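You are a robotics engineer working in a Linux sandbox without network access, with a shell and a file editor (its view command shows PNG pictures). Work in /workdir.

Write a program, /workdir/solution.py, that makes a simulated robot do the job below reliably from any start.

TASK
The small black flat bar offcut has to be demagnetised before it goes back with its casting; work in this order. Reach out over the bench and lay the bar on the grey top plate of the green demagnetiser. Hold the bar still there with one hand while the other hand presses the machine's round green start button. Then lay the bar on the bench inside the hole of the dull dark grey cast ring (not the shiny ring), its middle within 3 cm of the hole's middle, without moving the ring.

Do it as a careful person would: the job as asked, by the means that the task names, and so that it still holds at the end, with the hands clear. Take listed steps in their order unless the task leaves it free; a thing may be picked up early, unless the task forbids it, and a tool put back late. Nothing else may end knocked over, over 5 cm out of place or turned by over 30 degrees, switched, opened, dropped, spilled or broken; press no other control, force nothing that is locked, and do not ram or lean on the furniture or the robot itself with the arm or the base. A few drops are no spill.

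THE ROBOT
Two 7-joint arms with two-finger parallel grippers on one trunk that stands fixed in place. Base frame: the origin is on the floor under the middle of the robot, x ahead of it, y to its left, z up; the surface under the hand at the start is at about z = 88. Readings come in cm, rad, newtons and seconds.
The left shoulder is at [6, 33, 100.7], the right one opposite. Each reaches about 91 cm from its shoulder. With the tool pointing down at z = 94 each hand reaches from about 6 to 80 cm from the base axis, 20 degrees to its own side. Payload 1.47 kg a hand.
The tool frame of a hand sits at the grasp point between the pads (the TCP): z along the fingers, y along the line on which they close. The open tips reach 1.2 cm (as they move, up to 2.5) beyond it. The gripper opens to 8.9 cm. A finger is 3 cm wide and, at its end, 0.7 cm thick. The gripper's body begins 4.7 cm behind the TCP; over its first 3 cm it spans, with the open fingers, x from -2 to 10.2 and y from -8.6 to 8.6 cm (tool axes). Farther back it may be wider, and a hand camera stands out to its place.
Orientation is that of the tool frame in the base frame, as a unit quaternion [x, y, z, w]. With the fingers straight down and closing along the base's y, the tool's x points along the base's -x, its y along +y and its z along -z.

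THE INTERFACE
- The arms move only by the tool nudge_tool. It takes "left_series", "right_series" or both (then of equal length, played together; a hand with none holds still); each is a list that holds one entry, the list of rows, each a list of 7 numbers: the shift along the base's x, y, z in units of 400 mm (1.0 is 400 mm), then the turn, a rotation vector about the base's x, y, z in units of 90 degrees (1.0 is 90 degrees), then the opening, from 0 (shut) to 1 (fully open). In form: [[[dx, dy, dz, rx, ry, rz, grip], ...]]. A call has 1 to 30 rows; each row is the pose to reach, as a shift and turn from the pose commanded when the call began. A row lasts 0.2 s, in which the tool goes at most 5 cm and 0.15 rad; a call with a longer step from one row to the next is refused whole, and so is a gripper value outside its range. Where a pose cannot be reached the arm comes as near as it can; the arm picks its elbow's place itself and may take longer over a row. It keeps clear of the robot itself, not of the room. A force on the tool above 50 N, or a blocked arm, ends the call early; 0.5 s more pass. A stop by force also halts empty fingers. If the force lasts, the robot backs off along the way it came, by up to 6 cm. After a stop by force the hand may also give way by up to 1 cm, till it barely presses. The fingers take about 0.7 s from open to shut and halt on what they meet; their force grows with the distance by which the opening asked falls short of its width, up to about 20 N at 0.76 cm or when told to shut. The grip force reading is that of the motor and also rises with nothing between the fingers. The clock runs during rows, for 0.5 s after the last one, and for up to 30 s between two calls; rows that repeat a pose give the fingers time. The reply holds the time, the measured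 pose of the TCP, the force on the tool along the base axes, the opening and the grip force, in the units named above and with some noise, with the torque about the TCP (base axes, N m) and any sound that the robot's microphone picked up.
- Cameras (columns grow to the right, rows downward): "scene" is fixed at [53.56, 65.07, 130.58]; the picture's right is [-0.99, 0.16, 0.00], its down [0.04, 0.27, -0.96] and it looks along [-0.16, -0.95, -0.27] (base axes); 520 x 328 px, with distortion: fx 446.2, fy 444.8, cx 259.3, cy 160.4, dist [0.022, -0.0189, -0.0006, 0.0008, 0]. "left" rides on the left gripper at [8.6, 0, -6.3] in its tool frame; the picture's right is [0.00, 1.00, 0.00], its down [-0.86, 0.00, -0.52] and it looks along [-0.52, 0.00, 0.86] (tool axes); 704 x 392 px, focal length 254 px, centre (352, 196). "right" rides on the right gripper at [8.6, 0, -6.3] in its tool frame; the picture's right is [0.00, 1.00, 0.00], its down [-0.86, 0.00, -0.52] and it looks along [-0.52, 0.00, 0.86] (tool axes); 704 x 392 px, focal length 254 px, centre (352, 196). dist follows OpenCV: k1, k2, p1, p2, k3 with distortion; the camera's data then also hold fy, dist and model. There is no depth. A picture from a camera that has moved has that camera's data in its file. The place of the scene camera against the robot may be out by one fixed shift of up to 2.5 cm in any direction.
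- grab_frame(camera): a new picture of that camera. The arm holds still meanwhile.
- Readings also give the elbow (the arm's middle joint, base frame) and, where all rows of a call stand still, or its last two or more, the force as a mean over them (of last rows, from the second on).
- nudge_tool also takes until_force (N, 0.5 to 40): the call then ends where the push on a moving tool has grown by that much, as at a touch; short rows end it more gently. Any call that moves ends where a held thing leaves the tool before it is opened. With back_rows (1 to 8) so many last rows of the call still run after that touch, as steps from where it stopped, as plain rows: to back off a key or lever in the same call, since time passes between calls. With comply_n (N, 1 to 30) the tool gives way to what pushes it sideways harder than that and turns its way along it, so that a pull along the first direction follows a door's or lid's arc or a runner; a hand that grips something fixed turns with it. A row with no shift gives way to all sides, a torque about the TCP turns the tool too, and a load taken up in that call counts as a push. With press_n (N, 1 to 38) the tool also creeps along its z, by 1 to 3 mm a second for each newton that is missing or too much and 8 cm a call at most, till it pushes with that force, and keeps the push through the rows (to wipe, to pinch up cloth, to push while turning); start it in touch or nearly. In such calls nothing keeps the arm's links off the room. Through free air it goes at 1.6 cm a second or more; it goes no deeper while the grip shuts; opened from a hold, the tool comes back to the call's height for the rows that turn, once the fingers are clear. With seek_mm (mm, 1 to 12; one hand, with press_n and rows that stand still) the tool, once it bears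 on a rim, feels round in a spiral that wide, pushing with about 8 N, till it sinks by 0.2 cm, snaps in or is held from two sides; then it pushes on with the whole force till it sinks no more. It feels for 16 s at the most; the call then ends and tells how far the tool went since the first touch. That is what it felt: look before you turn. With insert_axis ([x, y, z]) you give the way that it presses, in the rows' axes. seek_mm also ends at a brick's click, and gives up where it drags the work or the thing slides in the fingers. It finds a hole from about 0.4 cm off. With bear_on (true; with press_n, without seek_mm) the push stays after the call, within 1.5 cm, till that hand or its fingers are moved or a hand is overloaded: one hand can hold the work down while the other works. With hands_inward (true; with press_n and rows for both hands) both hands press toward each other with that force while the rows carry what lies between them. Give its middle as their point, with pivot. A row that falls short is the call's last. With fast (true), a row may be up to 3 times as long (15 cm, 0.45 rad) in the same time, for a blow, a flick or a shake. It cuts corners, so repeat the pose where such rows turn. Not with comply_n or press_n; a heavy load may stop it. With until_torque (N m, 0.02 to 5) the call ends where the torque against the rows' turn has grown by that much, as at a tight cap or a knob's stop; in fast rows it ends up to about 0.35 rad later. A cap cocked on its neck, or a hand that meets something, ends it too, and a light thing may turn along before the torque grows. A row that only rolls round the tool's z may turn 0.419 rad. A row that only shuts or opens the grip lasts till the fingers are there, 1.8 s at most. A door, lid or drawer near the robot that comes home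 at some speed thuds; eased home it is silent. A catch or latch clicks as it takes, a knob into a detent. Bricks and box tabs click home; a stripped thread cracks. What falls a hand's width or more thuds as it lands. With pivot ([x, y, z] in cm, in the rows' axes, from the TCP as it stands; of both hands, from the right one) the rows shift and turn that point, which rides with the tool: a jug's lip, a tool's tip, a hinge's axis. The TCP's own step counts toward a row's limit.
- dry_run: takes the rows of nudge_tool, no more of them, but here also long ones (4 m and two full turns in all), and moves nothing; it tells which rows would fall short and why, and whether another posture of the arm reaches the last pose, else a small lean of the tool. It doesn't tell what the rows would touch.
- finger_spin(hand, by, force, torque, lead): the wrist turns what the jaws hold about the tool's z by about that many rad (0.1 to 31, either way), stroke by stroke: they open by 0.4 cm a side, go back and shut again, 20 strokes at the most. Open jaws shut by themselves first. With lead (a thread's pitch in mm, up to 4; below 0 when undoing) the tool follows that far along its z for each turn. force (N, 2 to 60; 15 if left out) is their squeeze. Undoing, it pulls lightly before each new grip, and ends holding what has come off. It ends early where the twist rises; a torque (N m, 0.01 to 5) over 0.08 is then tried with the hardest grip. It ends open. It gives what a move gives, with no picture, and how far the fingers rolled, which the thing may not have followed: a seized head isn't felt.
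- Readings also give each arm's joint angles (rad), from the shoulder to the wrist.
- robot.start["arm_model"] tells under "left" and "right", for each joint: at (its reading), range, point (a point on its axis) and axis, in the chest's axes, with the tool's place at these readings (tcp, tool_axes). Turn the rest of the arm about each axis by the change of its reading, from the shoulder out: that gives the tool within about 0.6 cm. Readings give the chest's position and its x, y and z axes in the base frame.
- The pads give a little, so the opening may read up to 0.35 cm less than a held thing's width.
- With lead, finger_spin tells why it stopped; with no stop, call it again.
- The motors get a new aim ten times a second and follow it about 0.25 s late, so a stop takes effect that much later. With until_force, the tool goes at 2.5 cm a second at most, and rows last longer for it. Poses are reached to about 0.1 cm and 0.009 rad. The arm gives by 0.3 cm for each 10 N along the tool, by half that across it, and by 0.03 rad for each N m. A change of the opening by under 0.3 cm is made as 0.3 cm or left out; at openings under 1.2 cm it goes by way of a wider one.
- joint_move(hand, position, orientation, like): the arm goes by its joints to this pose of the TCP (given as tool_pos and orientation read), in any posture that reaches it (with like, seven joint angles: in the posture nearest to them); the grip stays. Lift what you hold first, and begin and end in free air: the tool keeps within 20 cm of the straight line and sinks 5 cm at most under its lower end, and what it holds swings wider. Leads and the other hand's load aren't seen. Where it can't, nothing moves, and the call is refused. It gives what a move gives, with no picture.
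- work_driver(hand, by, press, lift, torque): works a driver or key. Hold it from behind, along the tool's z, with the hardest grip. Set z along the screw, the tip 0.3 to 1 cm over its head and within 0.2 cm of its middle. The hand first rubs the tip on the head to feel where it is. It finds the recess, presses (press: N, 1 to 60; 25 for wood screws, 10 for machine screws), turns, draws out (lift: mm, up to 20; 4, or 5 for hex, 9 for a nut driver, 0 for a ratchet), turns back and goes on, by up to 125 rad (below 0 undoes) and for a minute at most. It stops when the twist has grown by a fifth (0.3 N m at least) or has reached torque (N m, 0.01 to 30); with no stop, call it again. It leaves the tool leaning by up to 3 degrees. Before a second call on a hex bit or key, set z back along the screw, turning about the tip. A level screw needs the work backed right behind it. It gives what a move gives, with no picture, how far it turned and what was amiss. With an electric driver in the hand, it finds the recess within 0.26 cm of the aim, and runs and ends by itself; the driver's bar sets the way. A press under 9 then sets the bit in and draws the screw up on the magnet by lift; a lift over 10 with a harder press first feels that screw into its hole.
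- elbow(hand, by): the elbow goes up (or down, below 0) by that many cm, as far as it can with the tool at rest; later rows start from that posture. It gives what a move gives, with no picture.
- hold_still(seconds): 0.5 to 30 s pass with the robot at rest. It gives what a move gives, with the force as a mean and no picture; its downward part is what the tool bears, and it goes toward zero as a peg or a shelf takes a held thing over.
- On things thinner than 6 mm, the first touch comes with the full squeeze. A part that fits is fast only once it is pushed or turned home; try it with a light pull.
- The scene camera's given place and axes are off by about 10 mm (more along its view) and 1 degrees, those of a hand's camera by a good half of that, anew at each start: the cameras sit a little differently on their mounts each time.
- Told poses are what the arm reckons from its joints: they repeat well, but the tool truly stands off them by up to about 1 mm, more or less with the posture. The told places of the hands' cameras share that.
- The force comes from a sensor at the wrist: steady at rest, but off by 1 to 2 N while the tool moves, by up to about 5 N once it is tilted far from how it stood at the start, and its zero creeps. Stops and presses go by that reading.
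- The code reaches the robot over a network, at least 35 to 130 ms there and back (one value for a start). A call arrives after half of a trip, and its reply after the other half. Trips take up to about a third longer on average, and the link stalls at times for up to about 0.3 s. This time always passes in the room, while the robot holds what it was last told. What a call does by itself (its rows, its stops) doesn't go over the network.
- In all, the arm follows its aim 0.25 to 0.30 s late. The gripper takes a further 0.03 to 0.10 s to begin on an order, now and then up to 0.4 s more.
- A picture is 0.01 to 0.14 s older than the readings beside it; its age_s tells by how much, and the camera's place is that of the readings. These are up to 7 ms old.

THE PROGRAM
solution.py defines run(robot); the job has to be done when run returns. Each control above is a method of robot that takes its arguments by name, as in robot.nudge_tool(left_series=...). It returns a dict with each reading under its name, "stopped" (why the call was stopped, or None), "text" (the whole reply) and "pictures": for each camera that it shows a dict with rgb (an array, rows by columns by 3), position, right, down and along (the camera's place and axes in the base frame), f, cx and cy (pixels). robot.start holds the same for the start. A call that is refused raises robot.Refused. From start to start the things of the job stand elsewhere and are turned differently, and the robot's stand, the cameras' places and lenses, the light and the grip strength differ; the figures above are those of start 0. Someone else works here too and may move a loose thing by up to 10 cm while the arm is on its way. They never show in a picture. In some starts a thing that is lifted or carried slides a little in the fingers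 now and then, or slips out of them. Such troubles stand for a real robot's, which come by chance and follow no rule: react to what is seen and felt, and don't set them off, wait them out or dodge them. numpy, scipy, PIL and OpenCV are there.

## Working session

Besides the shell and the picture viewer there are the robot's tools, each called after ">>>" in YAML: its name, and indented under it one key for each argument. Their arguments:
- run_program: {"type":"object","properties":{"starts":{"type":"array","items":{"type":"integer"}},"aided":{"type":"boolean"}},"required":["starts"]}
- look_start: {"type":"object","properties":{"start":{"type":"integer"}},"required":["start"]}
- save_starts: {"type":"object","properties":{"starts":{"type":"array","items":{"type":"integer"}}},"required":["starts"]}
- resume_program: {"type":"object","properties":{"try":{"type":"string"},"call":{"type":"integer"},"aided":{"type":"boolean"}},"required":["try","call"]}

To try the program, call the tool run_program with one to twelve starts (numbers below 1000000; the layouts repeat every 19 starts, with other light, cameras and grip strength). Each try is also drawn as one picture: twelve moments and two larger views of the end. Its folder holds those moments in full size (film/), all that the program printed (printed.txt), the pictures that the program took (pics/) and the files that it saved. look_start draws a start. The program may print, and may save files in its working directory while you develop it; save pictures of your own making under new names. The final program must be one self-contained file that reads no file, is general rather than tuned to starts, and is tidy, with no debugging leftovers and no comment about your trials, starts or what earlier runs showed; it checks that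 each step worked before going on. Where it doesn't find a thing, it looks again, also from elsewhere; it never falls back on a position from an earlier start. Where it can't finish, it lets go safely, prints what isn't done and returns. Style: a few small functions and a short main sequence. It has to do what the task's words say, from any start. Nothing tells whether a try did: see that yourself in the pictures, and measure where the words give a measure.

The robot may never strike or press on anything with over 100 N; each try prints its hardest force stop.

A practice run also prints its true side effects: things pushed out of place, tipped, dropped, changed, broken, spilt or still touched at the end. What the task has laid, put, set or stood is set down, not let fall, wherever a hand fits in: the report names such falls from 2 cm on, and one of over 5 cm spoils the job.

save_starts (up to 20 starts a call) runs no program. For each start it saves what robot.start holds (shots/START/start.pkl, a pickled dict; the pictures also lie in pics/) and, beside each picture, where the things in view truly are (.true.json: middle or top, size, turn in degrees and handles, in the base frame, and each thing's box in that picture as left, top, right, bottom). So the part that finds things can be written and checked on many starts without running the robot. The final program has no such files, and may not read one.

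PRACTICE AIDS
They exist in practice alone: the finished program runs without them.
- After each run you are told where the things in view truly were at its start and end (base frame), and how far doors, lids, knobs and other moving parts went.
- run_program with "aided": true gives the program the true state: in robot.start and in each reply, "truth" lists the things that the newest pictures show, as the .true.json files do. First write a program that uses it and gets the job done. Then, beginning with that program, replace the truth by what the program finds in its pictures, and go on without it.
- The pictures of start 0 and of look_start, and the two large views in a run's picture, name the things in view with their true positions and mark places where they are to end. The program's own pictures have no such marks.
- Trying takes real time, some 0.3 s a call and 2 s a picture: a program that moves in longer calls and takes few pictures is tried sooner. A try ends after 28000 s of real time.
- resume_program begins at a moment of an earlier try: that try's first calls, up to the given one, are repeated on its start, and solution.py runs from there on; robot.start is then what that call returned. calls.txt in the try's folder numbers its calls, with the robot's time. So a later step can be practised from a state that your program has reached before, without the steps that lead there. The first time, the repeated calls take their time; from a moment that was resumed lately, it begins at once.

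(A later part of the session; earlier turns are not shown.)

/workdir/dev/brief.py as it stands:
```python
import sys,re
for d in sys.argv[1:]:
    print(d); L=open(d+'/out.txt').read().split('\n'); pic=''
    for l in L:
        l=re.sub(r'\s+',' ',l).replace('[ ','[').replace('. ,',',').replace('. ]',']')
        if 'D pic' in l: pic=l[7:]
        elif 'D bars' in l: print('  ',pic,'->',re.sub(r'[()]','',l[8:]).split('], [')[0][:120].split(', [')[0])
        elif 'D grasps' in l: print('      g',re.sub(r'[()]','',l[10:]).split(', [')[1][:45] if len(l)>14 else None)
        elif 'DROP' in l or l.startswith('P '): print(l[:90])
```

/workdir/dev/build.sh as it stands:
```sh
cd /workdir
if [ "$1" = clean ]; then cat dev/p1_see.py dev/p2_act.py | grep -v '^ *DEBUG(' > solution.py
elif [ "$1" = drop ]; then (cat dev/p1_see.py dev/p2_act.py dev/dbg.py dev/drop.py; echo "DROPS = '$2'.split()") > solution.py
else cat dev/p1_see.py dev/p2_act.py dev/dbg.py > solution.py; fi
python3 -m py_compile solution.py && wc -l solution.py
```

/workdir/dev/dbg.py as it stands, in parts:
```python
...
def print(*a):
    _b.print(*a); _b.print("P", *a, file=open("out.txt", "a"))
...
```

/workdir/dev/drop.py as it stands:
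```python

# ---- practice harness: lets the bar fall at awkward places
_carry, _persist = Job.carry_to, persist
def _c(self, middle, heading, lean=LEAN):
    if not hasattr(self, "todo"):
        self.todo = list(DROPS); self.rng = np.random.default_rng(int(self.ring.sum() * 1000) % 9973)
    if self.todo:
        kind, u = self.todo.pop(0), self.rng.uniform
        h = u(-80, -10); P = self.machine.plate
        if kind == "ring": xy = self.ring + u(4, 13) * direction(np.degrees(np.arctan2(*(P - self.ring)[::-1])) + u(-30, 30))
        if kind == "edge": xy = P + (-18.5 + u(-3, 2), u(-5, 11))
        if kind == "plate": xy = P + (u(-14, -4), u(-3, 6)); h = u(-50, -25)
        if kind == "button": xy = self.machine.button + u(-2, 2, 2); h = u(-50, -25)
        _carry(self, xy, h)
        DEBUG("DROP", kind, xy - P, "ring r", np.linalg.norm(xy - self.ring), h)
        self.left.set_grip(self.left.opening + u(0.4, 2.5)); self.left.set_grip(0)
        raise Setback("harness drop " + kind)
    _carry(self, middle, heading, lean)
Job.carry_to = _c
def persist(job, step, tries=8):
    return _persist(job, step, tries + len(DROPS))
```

>>> run_program:
  starts: [19,24,26,31,33]
  aided: true

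```text
start 19: the program ran to its end; ended at 287 s after 291 calls; force stops 0; side effects: none; picture: runs/012_start19/film.png
truly, at the start (base frame, cm): flat bar offcut middle [47.0, -23.4, 89.2], turned 90.0 degrees; demagnetiser plate top [70.5, -12.0, 95.4], turned 90.0 degrees; demagnetiser start button middle [55.0, -21.0, 95.8], slid to -0.0 (shut 0.0, open 0.5); checking bench top top [60.0, 25.0, 88.0], turned 90.0 degrees; spare chuck jaw middle [35.0, -21.0, 90.0], turned 90.0 degrees; cast ring blank middle [29.0, -4.1, 88.8], turned 90.0 degrees; bench vice jaw middle [27.0, -53.0, 95.0], slid to -0.0 (shut 0.0, open 8.0); stub tin middle [51.5, -35.0, 91.0], turned 90.0 degrees; bar stub middle [51.5, -33.0, 89.2], turned 90.0 degrees; bar stub middle [53.3, -36.0, 89.2], turned 90.0 degrees; bench vice screw bar middle [19.5, -53.0, 92.6], turned to -0.0 degrees (shut 0.0, open 200.0)
truly, at the end (base frame, cm): flat bar offcut middle [28.8, -3.9, 89.2], turned 55.0 degrees; demagnetiser plate top [70.5, -12.0, 95.4], turned 90.0 degrees; demagnetiser start button middle [55.0, -21.0, 95.8], slid to -0.0 (shut 0.0, open 0.5); checking bench top top [60.0, 25.0, 88.0], turned 90.0 degrees; cast ring blank middle [29.0, -4.1, 88.8], turned 90.0 degrees; bench vice jaw middle [27.0, -53.0, 95.0], slid to -0.0 (shut 0.0, open 8.0); bench vice screw bar middle [19.5, -53.0, 92.6], turned to -0.0 degrees (shut 0.0, open 200.0); spare chuck jaw middle [35.0, -21.0, 90.0], turned 90.0 degrees
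truly, parts that move: demagnetiser start button slides from 0 (shut) to 5 (open) mm: -0 at the start, -0 to 5 on the way, -0 at the end; bench vice jaw slides from 0 (shut) to 80 (open) mm: -0 at the start, -0 to -0 on the way, -0 at the end; bench vice screw bar turns from 0 (shut) to 200 (open) degrees: -0 at the start, -0 to -0 on the way, -0 at the end; parts scale tare button slides from 0 (shut) to 2 (open) mm: -0 at the start, -0 to -0 on the way, -0 at the end; gauge power key slides from 0 (shut) to 2 (open) mm: -0 at the start, -0 to -0 on the way, -0 at the end; gauge lifting lever turns from 0 (shut) to 45 (open) degrees: -0 at the start, -0 to -0 on the way, -0 at the end; gauge plunger slides from 0 (shut) to 28 (open) mm: -0 at the start, -0 to -0 on the way, -0 at the end; gauge zero key slides from 0 (shut) to 2 (open) mm: -0 at the start, -0 to -0 on the way, -0 at the end
Setback: harness drop edge.
Setback: the bar is no longer where it was seen.
Setback: harness drop ring.
Setback: harness drop button.
Setback: the left hand did not get there (stopped in row 1 (left hand): the held thing left the tool; the commanded pose is now the measured one).
Setback: harness drop edge.
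Setback: harness drop ring.
Setback: harness drop edge.
The bar lies 0.2 cm from the middle of the ring.
Done.

start 24: the program ran to its end; ended at 325 s after 312 calls; force stops 0; side effects: none; picture: runs/012_start24/film.png
truly, at the start (base frame, cm): flat bar offcut middle [26.4, -19.1, 89.2], turned 90.0 degrees; demagnetiser plate top [70.5, -12.0, 95.4], turned 90.0 degrees; demagnetiser start button middle [55.0, -21.0, 95.8], slid to -0.0 (shut 0.0, open 0.5); checking bench top top [60.0, 25.0, 88.0], turned 90.0 degrees; cast ring blank middle [32.1, 2.5, 88.8], turned 90.0 degrees; spare chuck jaw middle [35.0, -21.0, 90.0], turned 90.0 degrees; bench vice jaw middle [27.0, -53.0, 95.0], slid to -0.0 (shut 0.0, open 8.0); stub tin middle [51.5, -35.0, 91.0], turned 90.0 degrees; bar stub middle [51.5, -33.0, 89.2], turned 90.0 degrees; bar stub middle [53.3, -36.0, 89.2], turned 90.0 degrees; bench vice screw bar middle [19.5, -53.0, 92.6], turned to -0.0 degrees (shut 0.0, open 200.0)
truly, at the end (base frame, cm): flat bar offcut middle [32.0, 2.6, 89.2], turned 145.0 degrees; demagnetiser plate top [70.5, -12.0, 95.4], turned 90.0 degrees; demagnetiser start button middle [55.0, -21.0, 95.8], slid to -0.0 (shut 0.0, open 0.5); checking bench top top [60.0, 25.0, 88.0], turned 90.0 degrees; cast ring blank middle [32.1, 2.5, 88.8], turned 90.0 degrees; bench vice jaw middle [27.0, -53.0, 95.0], slid to -0.0 (shut 0.0, open 8.0); bench vice screw bar middle [19.5, -53.0, 92.6], turned to -0.0 degrees (shut 0.0, open 200.0); spare chuck jaw middle [35.0, -21.0, 90.0], turned 90.0 degrees
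truly, parts that move: demagnetiser start button slides from 0 (shut) to 5 (open) mm: -0 at the start, -0 to 3.7 on the way, -0 at the end; bench vice jaw slides from 0 (shut) to 80 (open) mm: -0 at the start, -0 to -0 on the way, -0 at the end; bench vice screw bar turns from 0 (shut) to 200 (open) degrees: -0 at the start, -0 to -0 on the way, -0 at the end; parts scale tare button slides from 0 (shut) to 2 (open) mm: -0 at the start, -0 to -0 on the way, -0 at the end; gauge power key slides from 0 (shut) to 2 (open) mm: -0 at the start, -0 to -0 on the way, -0 at the end; gauge plunger slides from 0 (shut) to 28 (open) mm: -0 at the start, -0 to -0 on the way, -0 at the end; gauge zero key slides from 0 (shut) to 2 (open) mm: -0 at the start, -0 to -0 on the way, -0 at the end; gauge lifting lever turns from 0 (shut) to 45 (open) degrees: -0 at the start, -0 to -0 on the way, -0 at the end
Setback: harness drop edge.
Setback: harness drop ring.
Setback: harness drop button.
Setback: the left hand did not get there (stopped in row 6 (left hand): the held thing left the tool; the commanded pose is now the measured one).
Setback: harness drop edge.
Setback: harness drop ring.
Setback: the left hand did not get there (stopped in row 5 (left hand): the held thing left the tool; the commanded pose is now the measured one).
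Setback: the left hand did not get there (stopped in row 6 (left hand): the held thing left the tool; the commanded pose is now the measured one).
Setback: the left hand did not get there (stopped in row 5 (left hand): the held thing left the tool; the commanded pose is now the measured one).
The bar lies 0.1 cm from the middle of the ring.
Done.

start 26: the program ran to its end; ended at 265 s after 240 calls; force stops 0; side effects: none; picture: runs/012_start26/film.png
truly, at the start (base frame, cm): flat bar offcut middle [41.7, -17.8, 89.2], turned 90.0 degrees; demagnetiser plate top [65.5, -7.0, 95.4], turned 90.0 degrees; demagnetiser start button middle [50.0, -16.0, 95.8], slid to -0.0 (shut 0.0, open 0.5); checking bench top top [55.0, 30.0, 88.0], turned 90.0 degrees; spare chuck jaw middle [30.0, -16.0, 90.0], turned 90.0 degrees; stub tin middle [46.5, -30.0, 91.0], turned 90.0 degrees; bar stub middle [46.5, -28.0, 89.2], turned 90.0 degrees; bar stub middle [44.8, -31.0, 89.2], turned 90.0 degrees; bar stub middle [48.3, -31.0, 89.2], turned 90.0 degrees; cast ring blank middle [25.3, -0.6, 88.8], turned 90.0 degrees; bench vice jaw middle [22.0, -48.0, 95.0], slid to -0.0 (shut 0.0, open 8.0); bench vice screw bar middle [14.5, -48.0, 92.6], turned to -0.0 degrees (shut 0.0, open 200.0); demagnetiser middle [62.5, -7.0, 91.7], turned 90.0 degrees; gauge lifting lever middle [69.7, -45.5, 107.0], turned to -0.0 degrees (shut 0.0, open 45.0)
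truly, at the end (base frame, cm): flat bar offcut middle [25.2, -0.7, 89.2], turned -35.0 degrees; demagnetiser plate top [65.5, -7.0, 95.4], turned 90.0 degrees; demagnetiser start button middle [50.0, -16.0, 95.8], slid to -0.0 (shut 0.0, open 0.5); checking bench top top [55.0, 30.0, 88.0], turned 90.0 degrees; bench vice jaw middle [22.0, -48.0, 95.0], slid to -0.0 (shut 0.0, open 8.0); cast ring blank middle [25.3, -0.6, 88.8], turned 90.0 degrees; bench vice screw bar middle [14.5, -48.0, 92.6], turned to -0.0 degrees (shut 0.0, open 200.0); spare chuck jaw middle [30.0, -16.0, 90.0], turned 90.0 degrees
truly, parts that move: demagnetiser start button slides from 0 (shut) to 5 (open) mm: -0 at the start, -0 to 3.7 on the way, -0 at the end; bench vice jaw slides from 0 (shut) to 80 (open) mm: -0 at the start, -0 to -0 on the way, -0 at the end; bench vice screw bar turns from 0 (shut) to 200 (open) degrees: -0 at the start, -0 to -0 on the way, -0 at the end; gauge lifting lever turns from 0 (shut) to 45 (open) degrees: -0 at the start, -0 to -0 on the way, -0 at the end; parts scale tare button slides from 0 (shut) to 2 (open) mm: -0 at the start, -0 to -0 on the way, -0 at the end; gauge plunger slides from 0 (shut) to 28 (open) mm: -0 at the start, -0 to -0 on the way, -0 at the end
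Setback: harness drop edge.
Setback: harness drop ring.
Setback: harness drop button.
Setback: harness drop ring.
Setback: harness drop edge.
Setback: harness drop ring.
Setback: harness drop edge.
The bar lies 0.2 cm from the middle of the ring.
Done.

start 31: the program ran to its end; ended at 289 s after 262 calls; force stops 0; side effects: floor wedge was dropped, not set down; picture: runs/012_start31/film.png
truly, at the start (base frame, cm): flat bar offcut middle [36.6, -24.7, 89.2], turned 90.0 degrees; demagnetiser plate top [65.5, -7.0, 95.4], turned 90.0 degrees; demagnetiser start button middle [50.0, -16.0, 95.8], slid to -0.0 (shut 0.0, open 0.5); checking bench top top [55.0, 30.0, 88.0], turned 90.0 degrees; cast ring blank middle [46.1, 20.5, 88.8], turned 90.0 degrees; spare chuck jaw middle [30.0, -16.0, 90.0], turned 90.0 degrees; stub tin middle [46.5, -30.0, 91.0], turned 90.0 degrees; bar stub middle [46.5, -28.0, 89.2], turned 90.0 degrees; bar stub middle [44.8, -31.0, 89.2], turned 90.0 degrees; parts scale tare button middle [46.4, 39.0, 89.9], slid to -0.0 (shut 0.0, open 0.2); demagnetiser middle [62.5, -7.0, 91.7], turned 90.0 degrees; bar stub middle [48.3, -31.0, 89.2], turned 90.0 degrees; bench vice jaw middle [22.0, -48.0, 95.0], slid to -0.0 (shut 0.0, open 8.0)
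truly, at the end (base frame, cm): flat bar offcut middle [45.9, 20.7, 89.2], turned 145.0 degrees; demagnetiser plate top [65.5, -7.0, 95.4], turned 90.0 degrees; demagnetiser start button middle [50.0, -16.0, 95.8], slid to -0.0 (shut 0.0, open 0.5); checking bench top top [55.0, 30.0, 88.0], turned 90.0 degrees; bench vice jaw middle [22.0, -48.0, 95.0], slid to -0.0 (shut 0.0, open 8.0); cast ring blank middle [46.1, 20.5, 88.8], turned 90.0 degrees; bench vice screw bar middle [14.5, -48.0, 92.6], turned to -0.0 degrees (shut 0.0, open 200.0); parts scale tare button middle [46.4, 39.0, 89.9], slid to -0.0 (shut 0.0, open 0.2); parts scale middle [55.0, 44.5, 88.9], turned -90.0 degrees; demagnetiser middle [62.5, -7.0, 91.7], turned 90.0 degrees; spare chuck jaw middle [29.4, -16.1, 90.0], turned 91.0 degrees
truly, parts that move: demagnetiser start button slides from 0 (shut) to 5 (open) mm: -0 at the start, -0 to 3.8 on the way, -0 at the end; parts scale tare button slides from 0 (shut) to 2 (open) mm: -0 at the start, -0 to -0 on the way, -0 at the end; bench vice jaw slides from 0 (shut) to 80 (open) mm: -0 at the start, -0 to -0 on the way, -0 at the end; bench vice screw bar turns from 0 (shut) to 200 (open) degrees: -0 at the start, -0 to -0 on the way, -0 at the end; gauge power key slides from 0 (shut) to 2 (open) mm: -0 at the start, -0 to -0 on the way, -0 at the end; gauge lifting lever turns from 0 (shut) to 45 (open) degrees: -0 at the start, -0 to -0 on the way, -0 at the end; gauge plunger slides from 0 (shut) to 28 (open) mm: -0 at the start, -0 to -0 on the way, -0 at the end
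Setback: harness drop edge.
Setback: the left hand did not get there (stopped in row 6 (left hand): the held thing left the tool; the commanded pose is now the measured one).
Setback: harness drop button.
Setback: harness drop ring.
Setback: harness drop edge.
Setback: harness drop ring.
Setback: harness drop edge.
Setback: the left hand did not get there (stopped in row 7 (left hand): the held thing left the tool; the commanded pose is now the measured one).
The bar lies 0.2 cm from the middle of the ring.
Done.

start 33: the program ran to its end; ended at 271 s after 252 calls; force stops 0; side effects: floor wedge was dropped, not set down; picture: runs/012_start33/film.png
truly, at the start (base frame, cm): flat bar offcut middle [39.7, -6.7, 89.2], turned 90.0 degrees; demagnetiser plate top [65.5, -12.0, 95.4], turned 90.0 degrees; demagnetiser start button middle [50.0, -21.0, 95.8], slid to -0.0 (shut 0.0, open 0.5); checking bench top top [55.0, 25.0, 88.0], turned 90.0 degrees; cast ring blank middle [24.7, 20.7, 88.8], turned 90.0 degrees; parts scale tare button middle [46.4, 34.0, 89.9], slid to -0.0 (shut 0.0, open 0.2); spare chuck jaw middle [30.0, -21.0, 90.0], turned 90.0 degrees; stub tin middle [46.5, -35.0, 91.0], turned 90.0 degrees; bar stub middle [46.5, -33.0, 89.2], turned 90.0 degrees; bar stub middle [44.8, -36.0, 89.2], turned 90.0 degrees; parts scale middle [55.0, 39.5, 88.9], turned -90.0 degrees; bar stub middle [48.2, -36.0, 89.2], turned 90.0 degrees; demagnetiser middle [62.5, -12.0, 91.7], turned 90.0 degrees
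truly, at the end (base frame, cm): flat bar offcut middle [24.7, 20.7, 89.2], turned 145.0 degrees; demagnetiser plate top [65.5, -12.0, 95.4], turned 90.0 degrees; demagnetiser start button middle [50.0, -21.0, 95.8], slid to -0.0 (shut 0.0, open 0.5); checking bench top top [55.0, 25.0, 88.0], turned 90.0 degrees; bench vice jaw middle [22.0, -53.0, 95.0], slid to -0.0 (shut 0.0, open 8.0); cast ring blank middle [24.7, 20.7, 88.8], turned 90.0 degrees; bench vice screw bar middle [14.5, -53.0, 92.6], turned to -0.0 degrees (shut 0.0, open 200.0); parts scale tare button middle [46.4, 34.0, 89.9], slid to -0.0 (shut 0.0, open 0.2); stub tin middle [46.5, -35.0, 91.0], turned 90.0 degrees; spare chuck jaw middle [30.0, -21.0, 90.0], turned 90.0 degrees; bar stub middle [48.2, -36.0, 89.2], turned 90.0 degrees; bar stub middle [46.5, -33.0, 89.2], turned 90.0 degrees
truly, parts that move: demagnetiser start button slides from 0 (shut) to 5 (open) mm: -0 at the start, -0 to 5 on the way, -0 at the end; parts scale tare button slides from 0 (shut) to 2 (open) mm: -0 at the start, -0 to -0 on the way, -0 at the end; bench vice jaw slides from 0 (shut) to 80 (open) mm: -0 at the start, -0 to -0 on the way, -0 at the end; bench vice screw bar turns from 0 (shut) to 200 (open) degrees: -0 at the start, -0 to -0 on the way, -0 at the end; gauge power key slides from 0 (shut) to 2 (open) mm: -0 at the start, -0 to -0 on the way, -0 at the end; gauge lifting lever turns from 0 (shut) to 45 (open) degrees: -0 at the start, -0 to -0 on the way, -0 at the end; gauge plunger slides from 0 (shut) to 28 (open) mm: -0 at the start, -0 to -0 on the way, -0 at the end
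Setback: harness drop edge.
Setback: harness drop ring.
Setback: harness drop button.
Setback: harness drop ring.
Setback: harness drop edge.
Setback: harness drop ring.
Setback: harness drop edge.
The bar lies 0.0 cm from the middle of the ring.
Done.
```

```bash
cd /workdir; grep -h -B2 "held thing left the tool; the co " runs/012_start{24,31,19}/out.txt | cut -c1-118; grep -h "calibration" runs/012*/out.txt; python3 - <<'E'
import pickle,glob
for d in sorted(glob.glob('runs/012*')):
    L=pickle.load(open(d+'/log.pkl','rb')); names={t['name'] for r in L for t in r['truth']}
    print(d,[n for n in names if 'wedge' in n or 'floor' in n],len(names))
E
grep -rl -i wedge shots | head -3
```

```text
   D calibration 1365 1404 [-0.09  0.   -0.37] [-0.29 -0.17 -0.31]
   D calibration 1344 1352 [ 0.43  0.11 -0.16] [ 0.81 -1.19 -0.27]
   D calibration 1358 1360 [ 0.48  0.04 -0.59] [ 0.41 -0.24  0.42]
   D calibration 914 920 [0.67 0.27 0.21] [ 0.01 -0.51  0.47]
   D calibration 1240 1260 [ 0.36  0.01 -0.12] [ 0.02  0.32 -0.26]
runs/012_start19 [] 20
runs/012_start24 [] 20
runs/012_start26 [] 19
runs/012_start31 [] 21
runs/012_start33 [] 21
```

View /workdir/runs/012_start33/film.png

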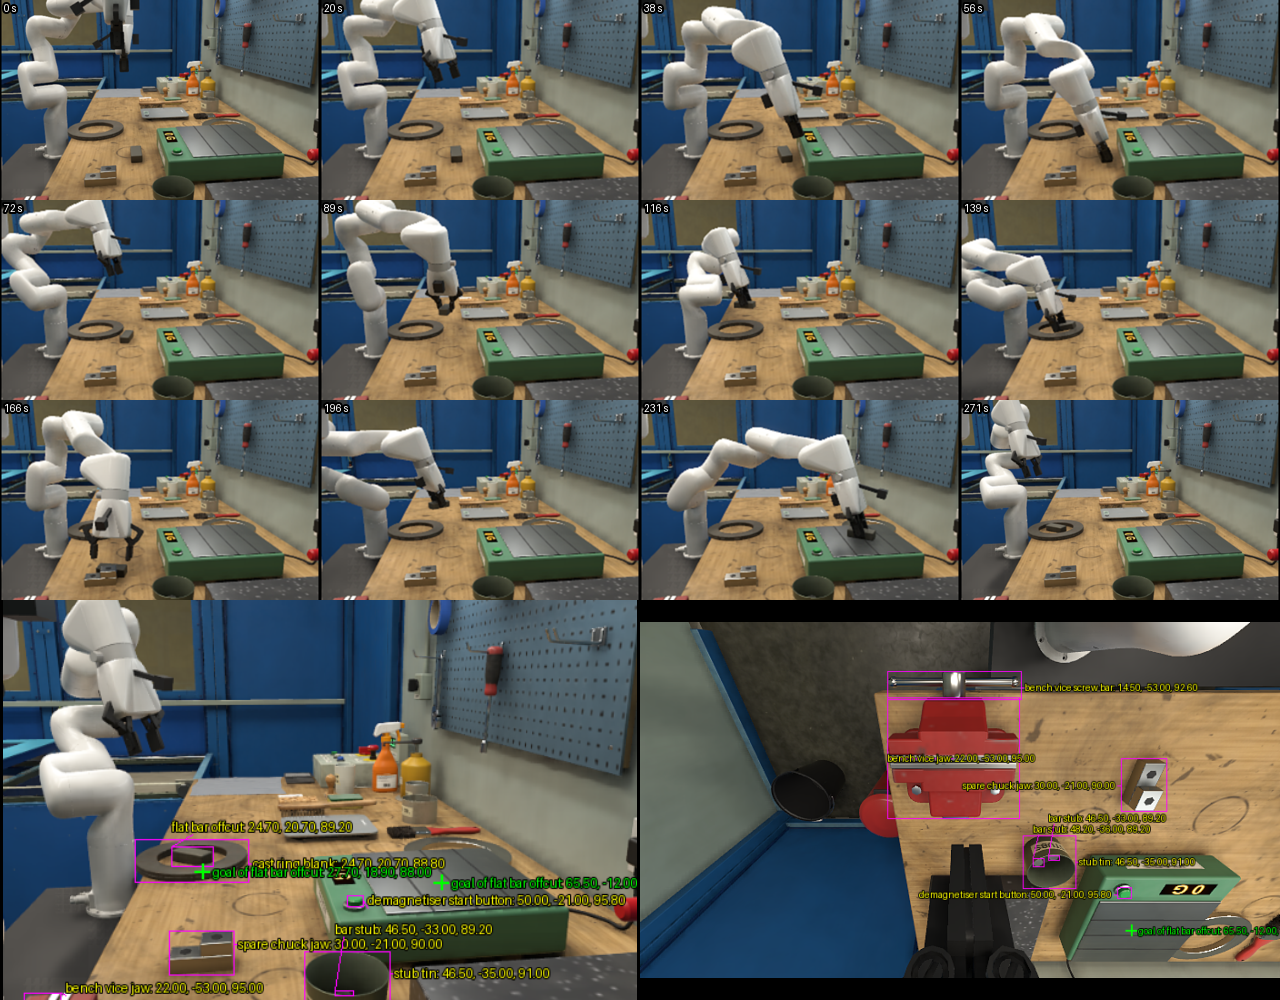

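```bash
cd /workdir; sh dev/build.sh; for r in 24 31; do echo $r; grep -h -B3 "^P Setback: the left hand did not" runs/012_start$r/out.txt | grep -v "^P\|^--" | sed 's/stopped.*q.*/STOP/; s/ q .*//' | cut -c1-118; done; python3 dev/brief.py runs/012_start24 | tail -18 | cut -c1-100
```

```text
772 solution.py
24
   D pic 27 left ([44.9, -28.8, 89.2], 82.0, 180)
124.7 l 3 [] [ 44.95 -28.39  91.09 -98.3   20.28] w 3.48 F [-0.5, -0.3, -0.3] gf 27.9  
126.8 l 6 [] [ 45.03 -28.38 100.33 -97.74  19.99] w 0.0 F [1.0, -0.9, -0.5] gf 22.0 STOP
   D pic 44 left ([42.3, -7.0, 89.2], -124.0, 0)
211.2 l 3 [] [ 42.19  -6.98  90.34 -34.23  19.88] w 8.0 F [-0.3, -0.6, 0.5] gf 28.1  
213.2 l 6 [] [ 42.16  -6.99  98.28 -34.18  20.18] w 1.92 F [0.3, -0.4, 0.7] gf 0.5 STOP
   D pic 49 left ([41.8, -7.3, 89.2], -117.0, 0)
231.5 l 3 [] [ 42.31  -7.57  90.33 -27.55  19.85] w 8.0 F [-0.4, -0.8, 0.2] gf 27.6  
234.4 l 6 [] [ 42.33  -7.6  100.72 -27.62  19.71] w 2.12 F [0.1, -1.0, 0.8] gf 0.7 STOP
   D pic 56 left ([46.8, -10.4, 89.2], -170.0, 180)
255.8 l 3 [] [ 46.38 -10.47  91.11  10.13  20.11] w 3.48 F [-0.7, 0.1, 0.6] gf 28.2  
257.8 l 6 [] [ 46.4  -10.49  98.65   9.95  19.91] w 0.0 F [-0.4, 0.1, 0.3] gf 22.3 STOP
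31
64.1 l 3 [] [ 37.26 -11.52  90.32  72.58  20.11] w 7.99 F [-0.5, -1.1, -0.4] gf 23.1  
66.1 l 6 [] [ 37.27 -11.57 100.66  72.56  20.19] w 7.99 F [-0.8, -0.6, -5.3] gf 22.7  
68.0 l 19 [] [ 40.31  -3.77 100.67  31.82  20.23] w 0.0 F [-0.9, -0.8, 0.3] gf 14.3 STOP
248.8 r 12 [] [ 19.97 -52.08 120.01 180.    -0.34] w 0.0 F [0.0, 0.4, 0.1] gf 17.4  
250.2 l 2 [] [ 64.8   -6.62 101.34 -34.89  19.99] w 3.48 F [-0.6, 0.1, -4.1] gf 22.7  
252.1 l 12 [] [ 55.11   7.08 101.45 -35.01  19.97] w 0.0 F [-0.3, 0.0, 0.3] gf 18.4 STOP
      g -22.7, 8, 8.9, 0, 0], 1.5, 0.68
 D DROP ring [-29.31 9.15] ring r 10.02542474500296 -57.440260235725844
P Setback: harness drop ring.
   41 left ([42.3, -7.0, 89.2], -124.0, 0) -> [[42.3, -7, 88, 56.1], 3.5, 0.7
      g -33.9, 8, 8.9, 0, 0], 1.4, 0.71
P Setback: the left hand did not get there (stopped in row 5 (left hand): the held thing l
   46 left ([41.8, -7.3, 89.2], -117.0, 0) -> [[41.8, -7.3, 88, 63.1], 3.5, 0.67
      g -26.9, 8, 8.9, 0.7, 0], 1.4, 0.45
P Setback: the left hand did not get there (stopped in row 6 (left hand): the held thing l
   51 left ([46.8, -10.4, 89.2], -170.0, 180) -> [[46.8, -10.4, 88, 9.6], 3.5, 0.72
   53 left ([46.8, -10.4, 89.2], -170.0, 180) -> [[46.8, -10.4, 88, 9.5], 3.5, 0.7
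      g 9.5, 3.5, 6.1, 0, 0], 2.8, 0.99
P Setback: the left hand did not get there (stopped in row 5 (left hand): the held thing l
   58 left None -> [[46.8, -10.6, 88, 10], 3.5, 0.7
      g 10, 3.5, 6.1, 0, 0], 2.8, 0.99
   66 left ([32.0, 2.6, 89.2], 145.0, 180) -> [[32, 2.6, 88, 144.9], 3.5, 0.7
P The bar lies 0.1 cm from the middle of the ring.
P Done.
```

>>> run_program:
  starts: [31,33,24]
  aided: true

```text
start 31: the program ran to its end; ended at 96 s after 80 calls; force stops 0; side effects: none; picture: runs/013_start31/film.png
truly, at the start (base frame, cm): flat bar offcut middle [36.6, -24.7, 89.2], turned 90.0 degrees; demagnetiser plate top [65.5, -7.0, 95.4], turned 90.0 degrees; demagnetiser start button middle [50.0, -16.0, 95.8], slid to -0.0 (shut 0.0, open 0.5); checking bench top top [55.0, 30.0, 88.0], turned 90.0 degrees; cast ring blank middle [46.1, 20.5, 88.8], turned 90.0 degrees; spare chuck jaw middle [30.0, -16.0, 90.0], turned 90.0 degrees; stub tin middle [46.5, -30.0, 91.0], turned 90.0 degrees; bar stub middle [46.5, -28.0, 89.2], turned 90.0 degrees; bar stub middle [44.8, -31.0, 89.2], turned 90.0 degrees; parts scale tare button middle [46.4, 39.0, 89.9], slid to -0.0 (shut 0.0, open 0.2); demagnetiser middle [62.5, -7.0, 91.7], turned 90.0 degrees; bar stub middle [48.3, -31.0, 89.2], turned 90.0 degrees; bench vice jaw middle [22.0, -48.0, 95.0], slid to -0.0 (shut 0.0, open 8.0)
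truly, at the end (base frame, cm): flat bar offcut middle [46.1, 20.6, 89.2], turned 55.0 degrees; demagnetiser plate top [65.5, -7.0, 95.4], turned 90.0 degrees; demagnetiser start button middle [50.0, -16.0, 95.8], slid to -0.0 (shut 0.0, open 0.5); checking bench top top [55.0, 30.0, 88.0], turned 90.0 degrees; bench vice jaw middle [22.0, -48.0, 95.0], slid to -0.0 (shut 0.0, open 8.0); cast ring blank middle [46.1, 20.5, 88.8], turned 90.0 degrees; bench vice screw bar middle [14.5, -48.0, 92.6], turned to -0.0 degrees (shut 0.0, open 200.0); parts scale tare button middle [46.4, 39.0, 89.9], slid to -0.0 (shut 0.0, open 0.2); parts scale middle [55.0, 44.5, 88.9], turned -90.0 degrees; demagnetiser middle [62.5, -7.0, 91.7], turned 90.0 degrees; spare chuck jaw middle [30.0, -16.0, 90.0], turned 90.0 degrees
truly, parts that move: demagnetiser start button slides from 0 (shut) to 5 (open) mm: -0 at the start, -0 to 3.8 on the way, -0 at the end; parts scale tare button slides from 0 (shut) to 2 (open) mm: -0 at the start, -0 to -0 on the way, -0 at the end; bench vice jaw slides from 0 (shut) to 80 (open) mm: -0 at the start, -0 to -0 on the way, -0 at the end; bench vice screw bar turns from 0 (shut) to 200 (open) degrees: -0 at the start, -0 to -0 on the way, -0 at the end; gauge power key slides from 0 (shut) to 2 (open) mm: -0 at the start, -0 to -0 on the way, -0 at the end; gauge lifting lever turns from 0 (shut) to 45 (open) degrees: -0 at the start, -0 to -0 on the way, -0 at the end; gauge plunger slides from 0 (shut) to 28 (open) mm: -0 at the start, -0 to -0 on the way, -0 at the end
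Setback: the bar is no longer where it was seen.
The bar lies 0.1 cm from the middle of the ring.
Done.

start 33: the program ran to its end; ended at 93 s after 76 calls; force stops 0; side effects: none; picture: runs/013_start33/film.png
truly, at the start (base frame, cm): flat bar offcut middle [39.7, -6.7, 89.2], turned 90.0 degrees; demagnetiser plate top [65.5, -12.0, 95.4], turned 90.0 degrees; demagnetiser start button middle [50.0, -21.0, 95.8], slid to -0.0 (shut 0.0, open 0.5); checking bench top top [55.0, 25.0, 88.0], turned 90.0 degrees; cast ring blank middle [24.7, 20.7, 88.8], turned 90.0 degrees; parts scale tare button middle [46.4, 34.0, 89.9], slid to -0.0 (shut 0.0, open 0.2); spare chuck jaw middle [30.0, -21.0, 90.0], turned 90.0 degrees; stub tin middle [46.5, -35.0, 91.0], turned 90.0 degrees; bar stub middle [46.5, -33.0, 89.2], turned 90.0 degrees; bar stub middle [44.8, -36.0, 89.2], turned 90.0 degrees; parts scale middle [55.0, 39.5, 88.9], turned -90.0 degrees; bar stub middle [48.2, -36.0, 89.2], turned 90.0 degrees; demagnetiser middle [62.5, -12.0, 91.7], turned 90.0 degrees
truly, at the end (base frame, cm): flat bar offcut middle [24.8, 20.7, 89.2], turned 55.0 degrees; demagnetiser plate top [65.5, -12.0, 95.4], turned 90.0 degrees; demagnetiser start button middle [50.0, -21.0, 95.8], slid to -0.0 (shut 0.0, open 0.5); checking bench top top [55.0, 25.0, 88.0], turned 90.0 degrees; bench vice jaw middle [22.0, -53.0, 95.0], slid to -0.0 (shut 0.0, open 8.0); cast ring blank middle [24.7, 20.7, 88.8], turned 90.0 degrees; bench vice screw bar middle [14.5, -53.0, 92.6], turned to -0.0 degrees (shut 0.0, open 200.0); parts scale tare button middle [46.4, 34.0, 89.9], slid to -0.0 (shut 0.0, open 0.2); stub tin middle [46.5, -35.0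, 91.0], turned 90.0 degrees; spare chuck jaw middle [30.0, -21.0, 90.0], turned 90.0 degrees; bar stub middle [48.2, -36.0, 89.2], turned 90.0 degrees; bar stub middle [46.5, -33.0, 89.2], turned 90.0 degrees
truly, parts that move: demagnetiser start button slides from 0 (shut) to 5 (open) mm: -0 at the start, -0 to 3.7 on the way, -0 at the end; parts scale tare button slides from 0 (shut) to 2 (open) mm: -0 at the start, -0 to -0 on the way, -0 at the end; bench vice jaw slides from 0 (shut) to 80 (open) mm: -0 at the start, -0 to -0 on the way, -0 at the end; bench vice screw bar turns from 0 (shut) to 200 (open) degrees: -0 at the start, -0 to -0 on the way, -0 at the end; gauge power key slides from 0 (shut) to 2 (open) mm: -0 at the start, -0 to -0 on the way, -0 at the end; gauge lifting lever turns from 0 (shut) to 45 (open) degrees: -0 at the start, -0 to -0 on the way, -0 at the end; gauge plunger slides from 0 (shut) to 28 (open) mm: -0 at the start, -0 to -0 on the way, -0 at the end
Setback: the bar is no longer where it was seen.
The bar lies 0.1 cm from the middle of the ring.
Done.

start 24: the program ran to its end; ended at 89 s after 60 calls; force stops 0; side effects: none; picture: runs/013_start24/film.png
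truly, at the start (base frame, cm): flat bar offcut middle [26.4, -19.1, 89.2], turned 90.0 degrees; demagnetiser plate top [70.5, -12.0, 95.4], turned 90.0 degrees; demagnetiser start button middle [55.0, -21.0, 95.8], slid to -0.0 (shut 0.0, open 0.5); checking bench top top [60.0, 25.0, 88.0], turned 90.0 degrees; cast ring blank middle [32.1, 2.5, 88.8], turned 90.0 degrees; spare chuck jaw middle [35.0, -21.0, 90.0], turned 90.0 degrees; bench vice jaw middle [27.0, -53.0, 95.0], slid to -0.0 (shut 0.0, open 8.0); stub tin middle [51.5, -35.0, 91.0], turned 90.0 degrees; bar stub middle [51.5, -33.0, 89.2], turned 90.0 degrees; bar stub middle [53.3, -36.0, 89.2], turned 90.0 degrees; bench vice screw bar middle [19.5, -53.0, 92.6], turned to -0.0 degrees (shut 0.0, open 200.0)
truly, at the end (base frame, cm): flat bar offcut middle [32.0, 2.7, 89.2], turned 55.0 degrees; demagnetiser plate top [70.5, -12.0, 95.4], turned 90.0 degrees; demagnetiser start button middle [55.0, -21.0, 95.8], slid to -0.0 (shut 0.0, open 0.5); checking bench top top [60.0, 25.0, 88.0], turned 90.0 degrees; cast ring blank middle [32.1, 2.5, 88.8], turned 90.0 degrees; bench vice jaw middle [27.0, -53.0, 95.0], slid to -0.0 (shut 0.0, open 8.0); bench vice screw bar middle [19.5, -53.0, 92.6], turned to -0.0 degrees (shut 0.0, open 200.0); spare chuck jaw middle [35.0, -21.0, 90.0], turned 90.0 degrees
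truly, parts that move: demagnetiser start button slides from 0 (shut) to 5 (open) mm: -0 at the start, -0 to 3.6 on the way, -0 at the end; bench vice jaw slides from 0 (shut) to 80 (open) mm: -0 at the start, -0 to -0 on the way, -0 at the end; bench vice screw bar turns from 0 (shut) to 200 (open) degrees: -0 at the start, -0 to -0 on the way, -0 at the end; parts scale tare button slides from 0 (shut) to 2 (open) mm: -0 at the start, -0 to -0 on the way, -0 at the end; gauge power key slides from 0 (shut) to 2 (open) mm: -0 at the start, -0 to -0 on the way, -0 at the end; gauge plunger slides from 0 (shut) to 28 (open) mm: -0 at the start, -0 to -0 on the way, -0 at the end; gauge lifting lever turns from 0 (shut) to 45 (open) degrees: -0 at the start, -0 to -0 on the way, -0 at the end; gauge zero key slides from 0 (shut) to 2 (open) mm: -0 at the start, -0 to -0 on the way, -0 at the end
The bar lies 0.2 cm from the middle of the ring.
Done.
```

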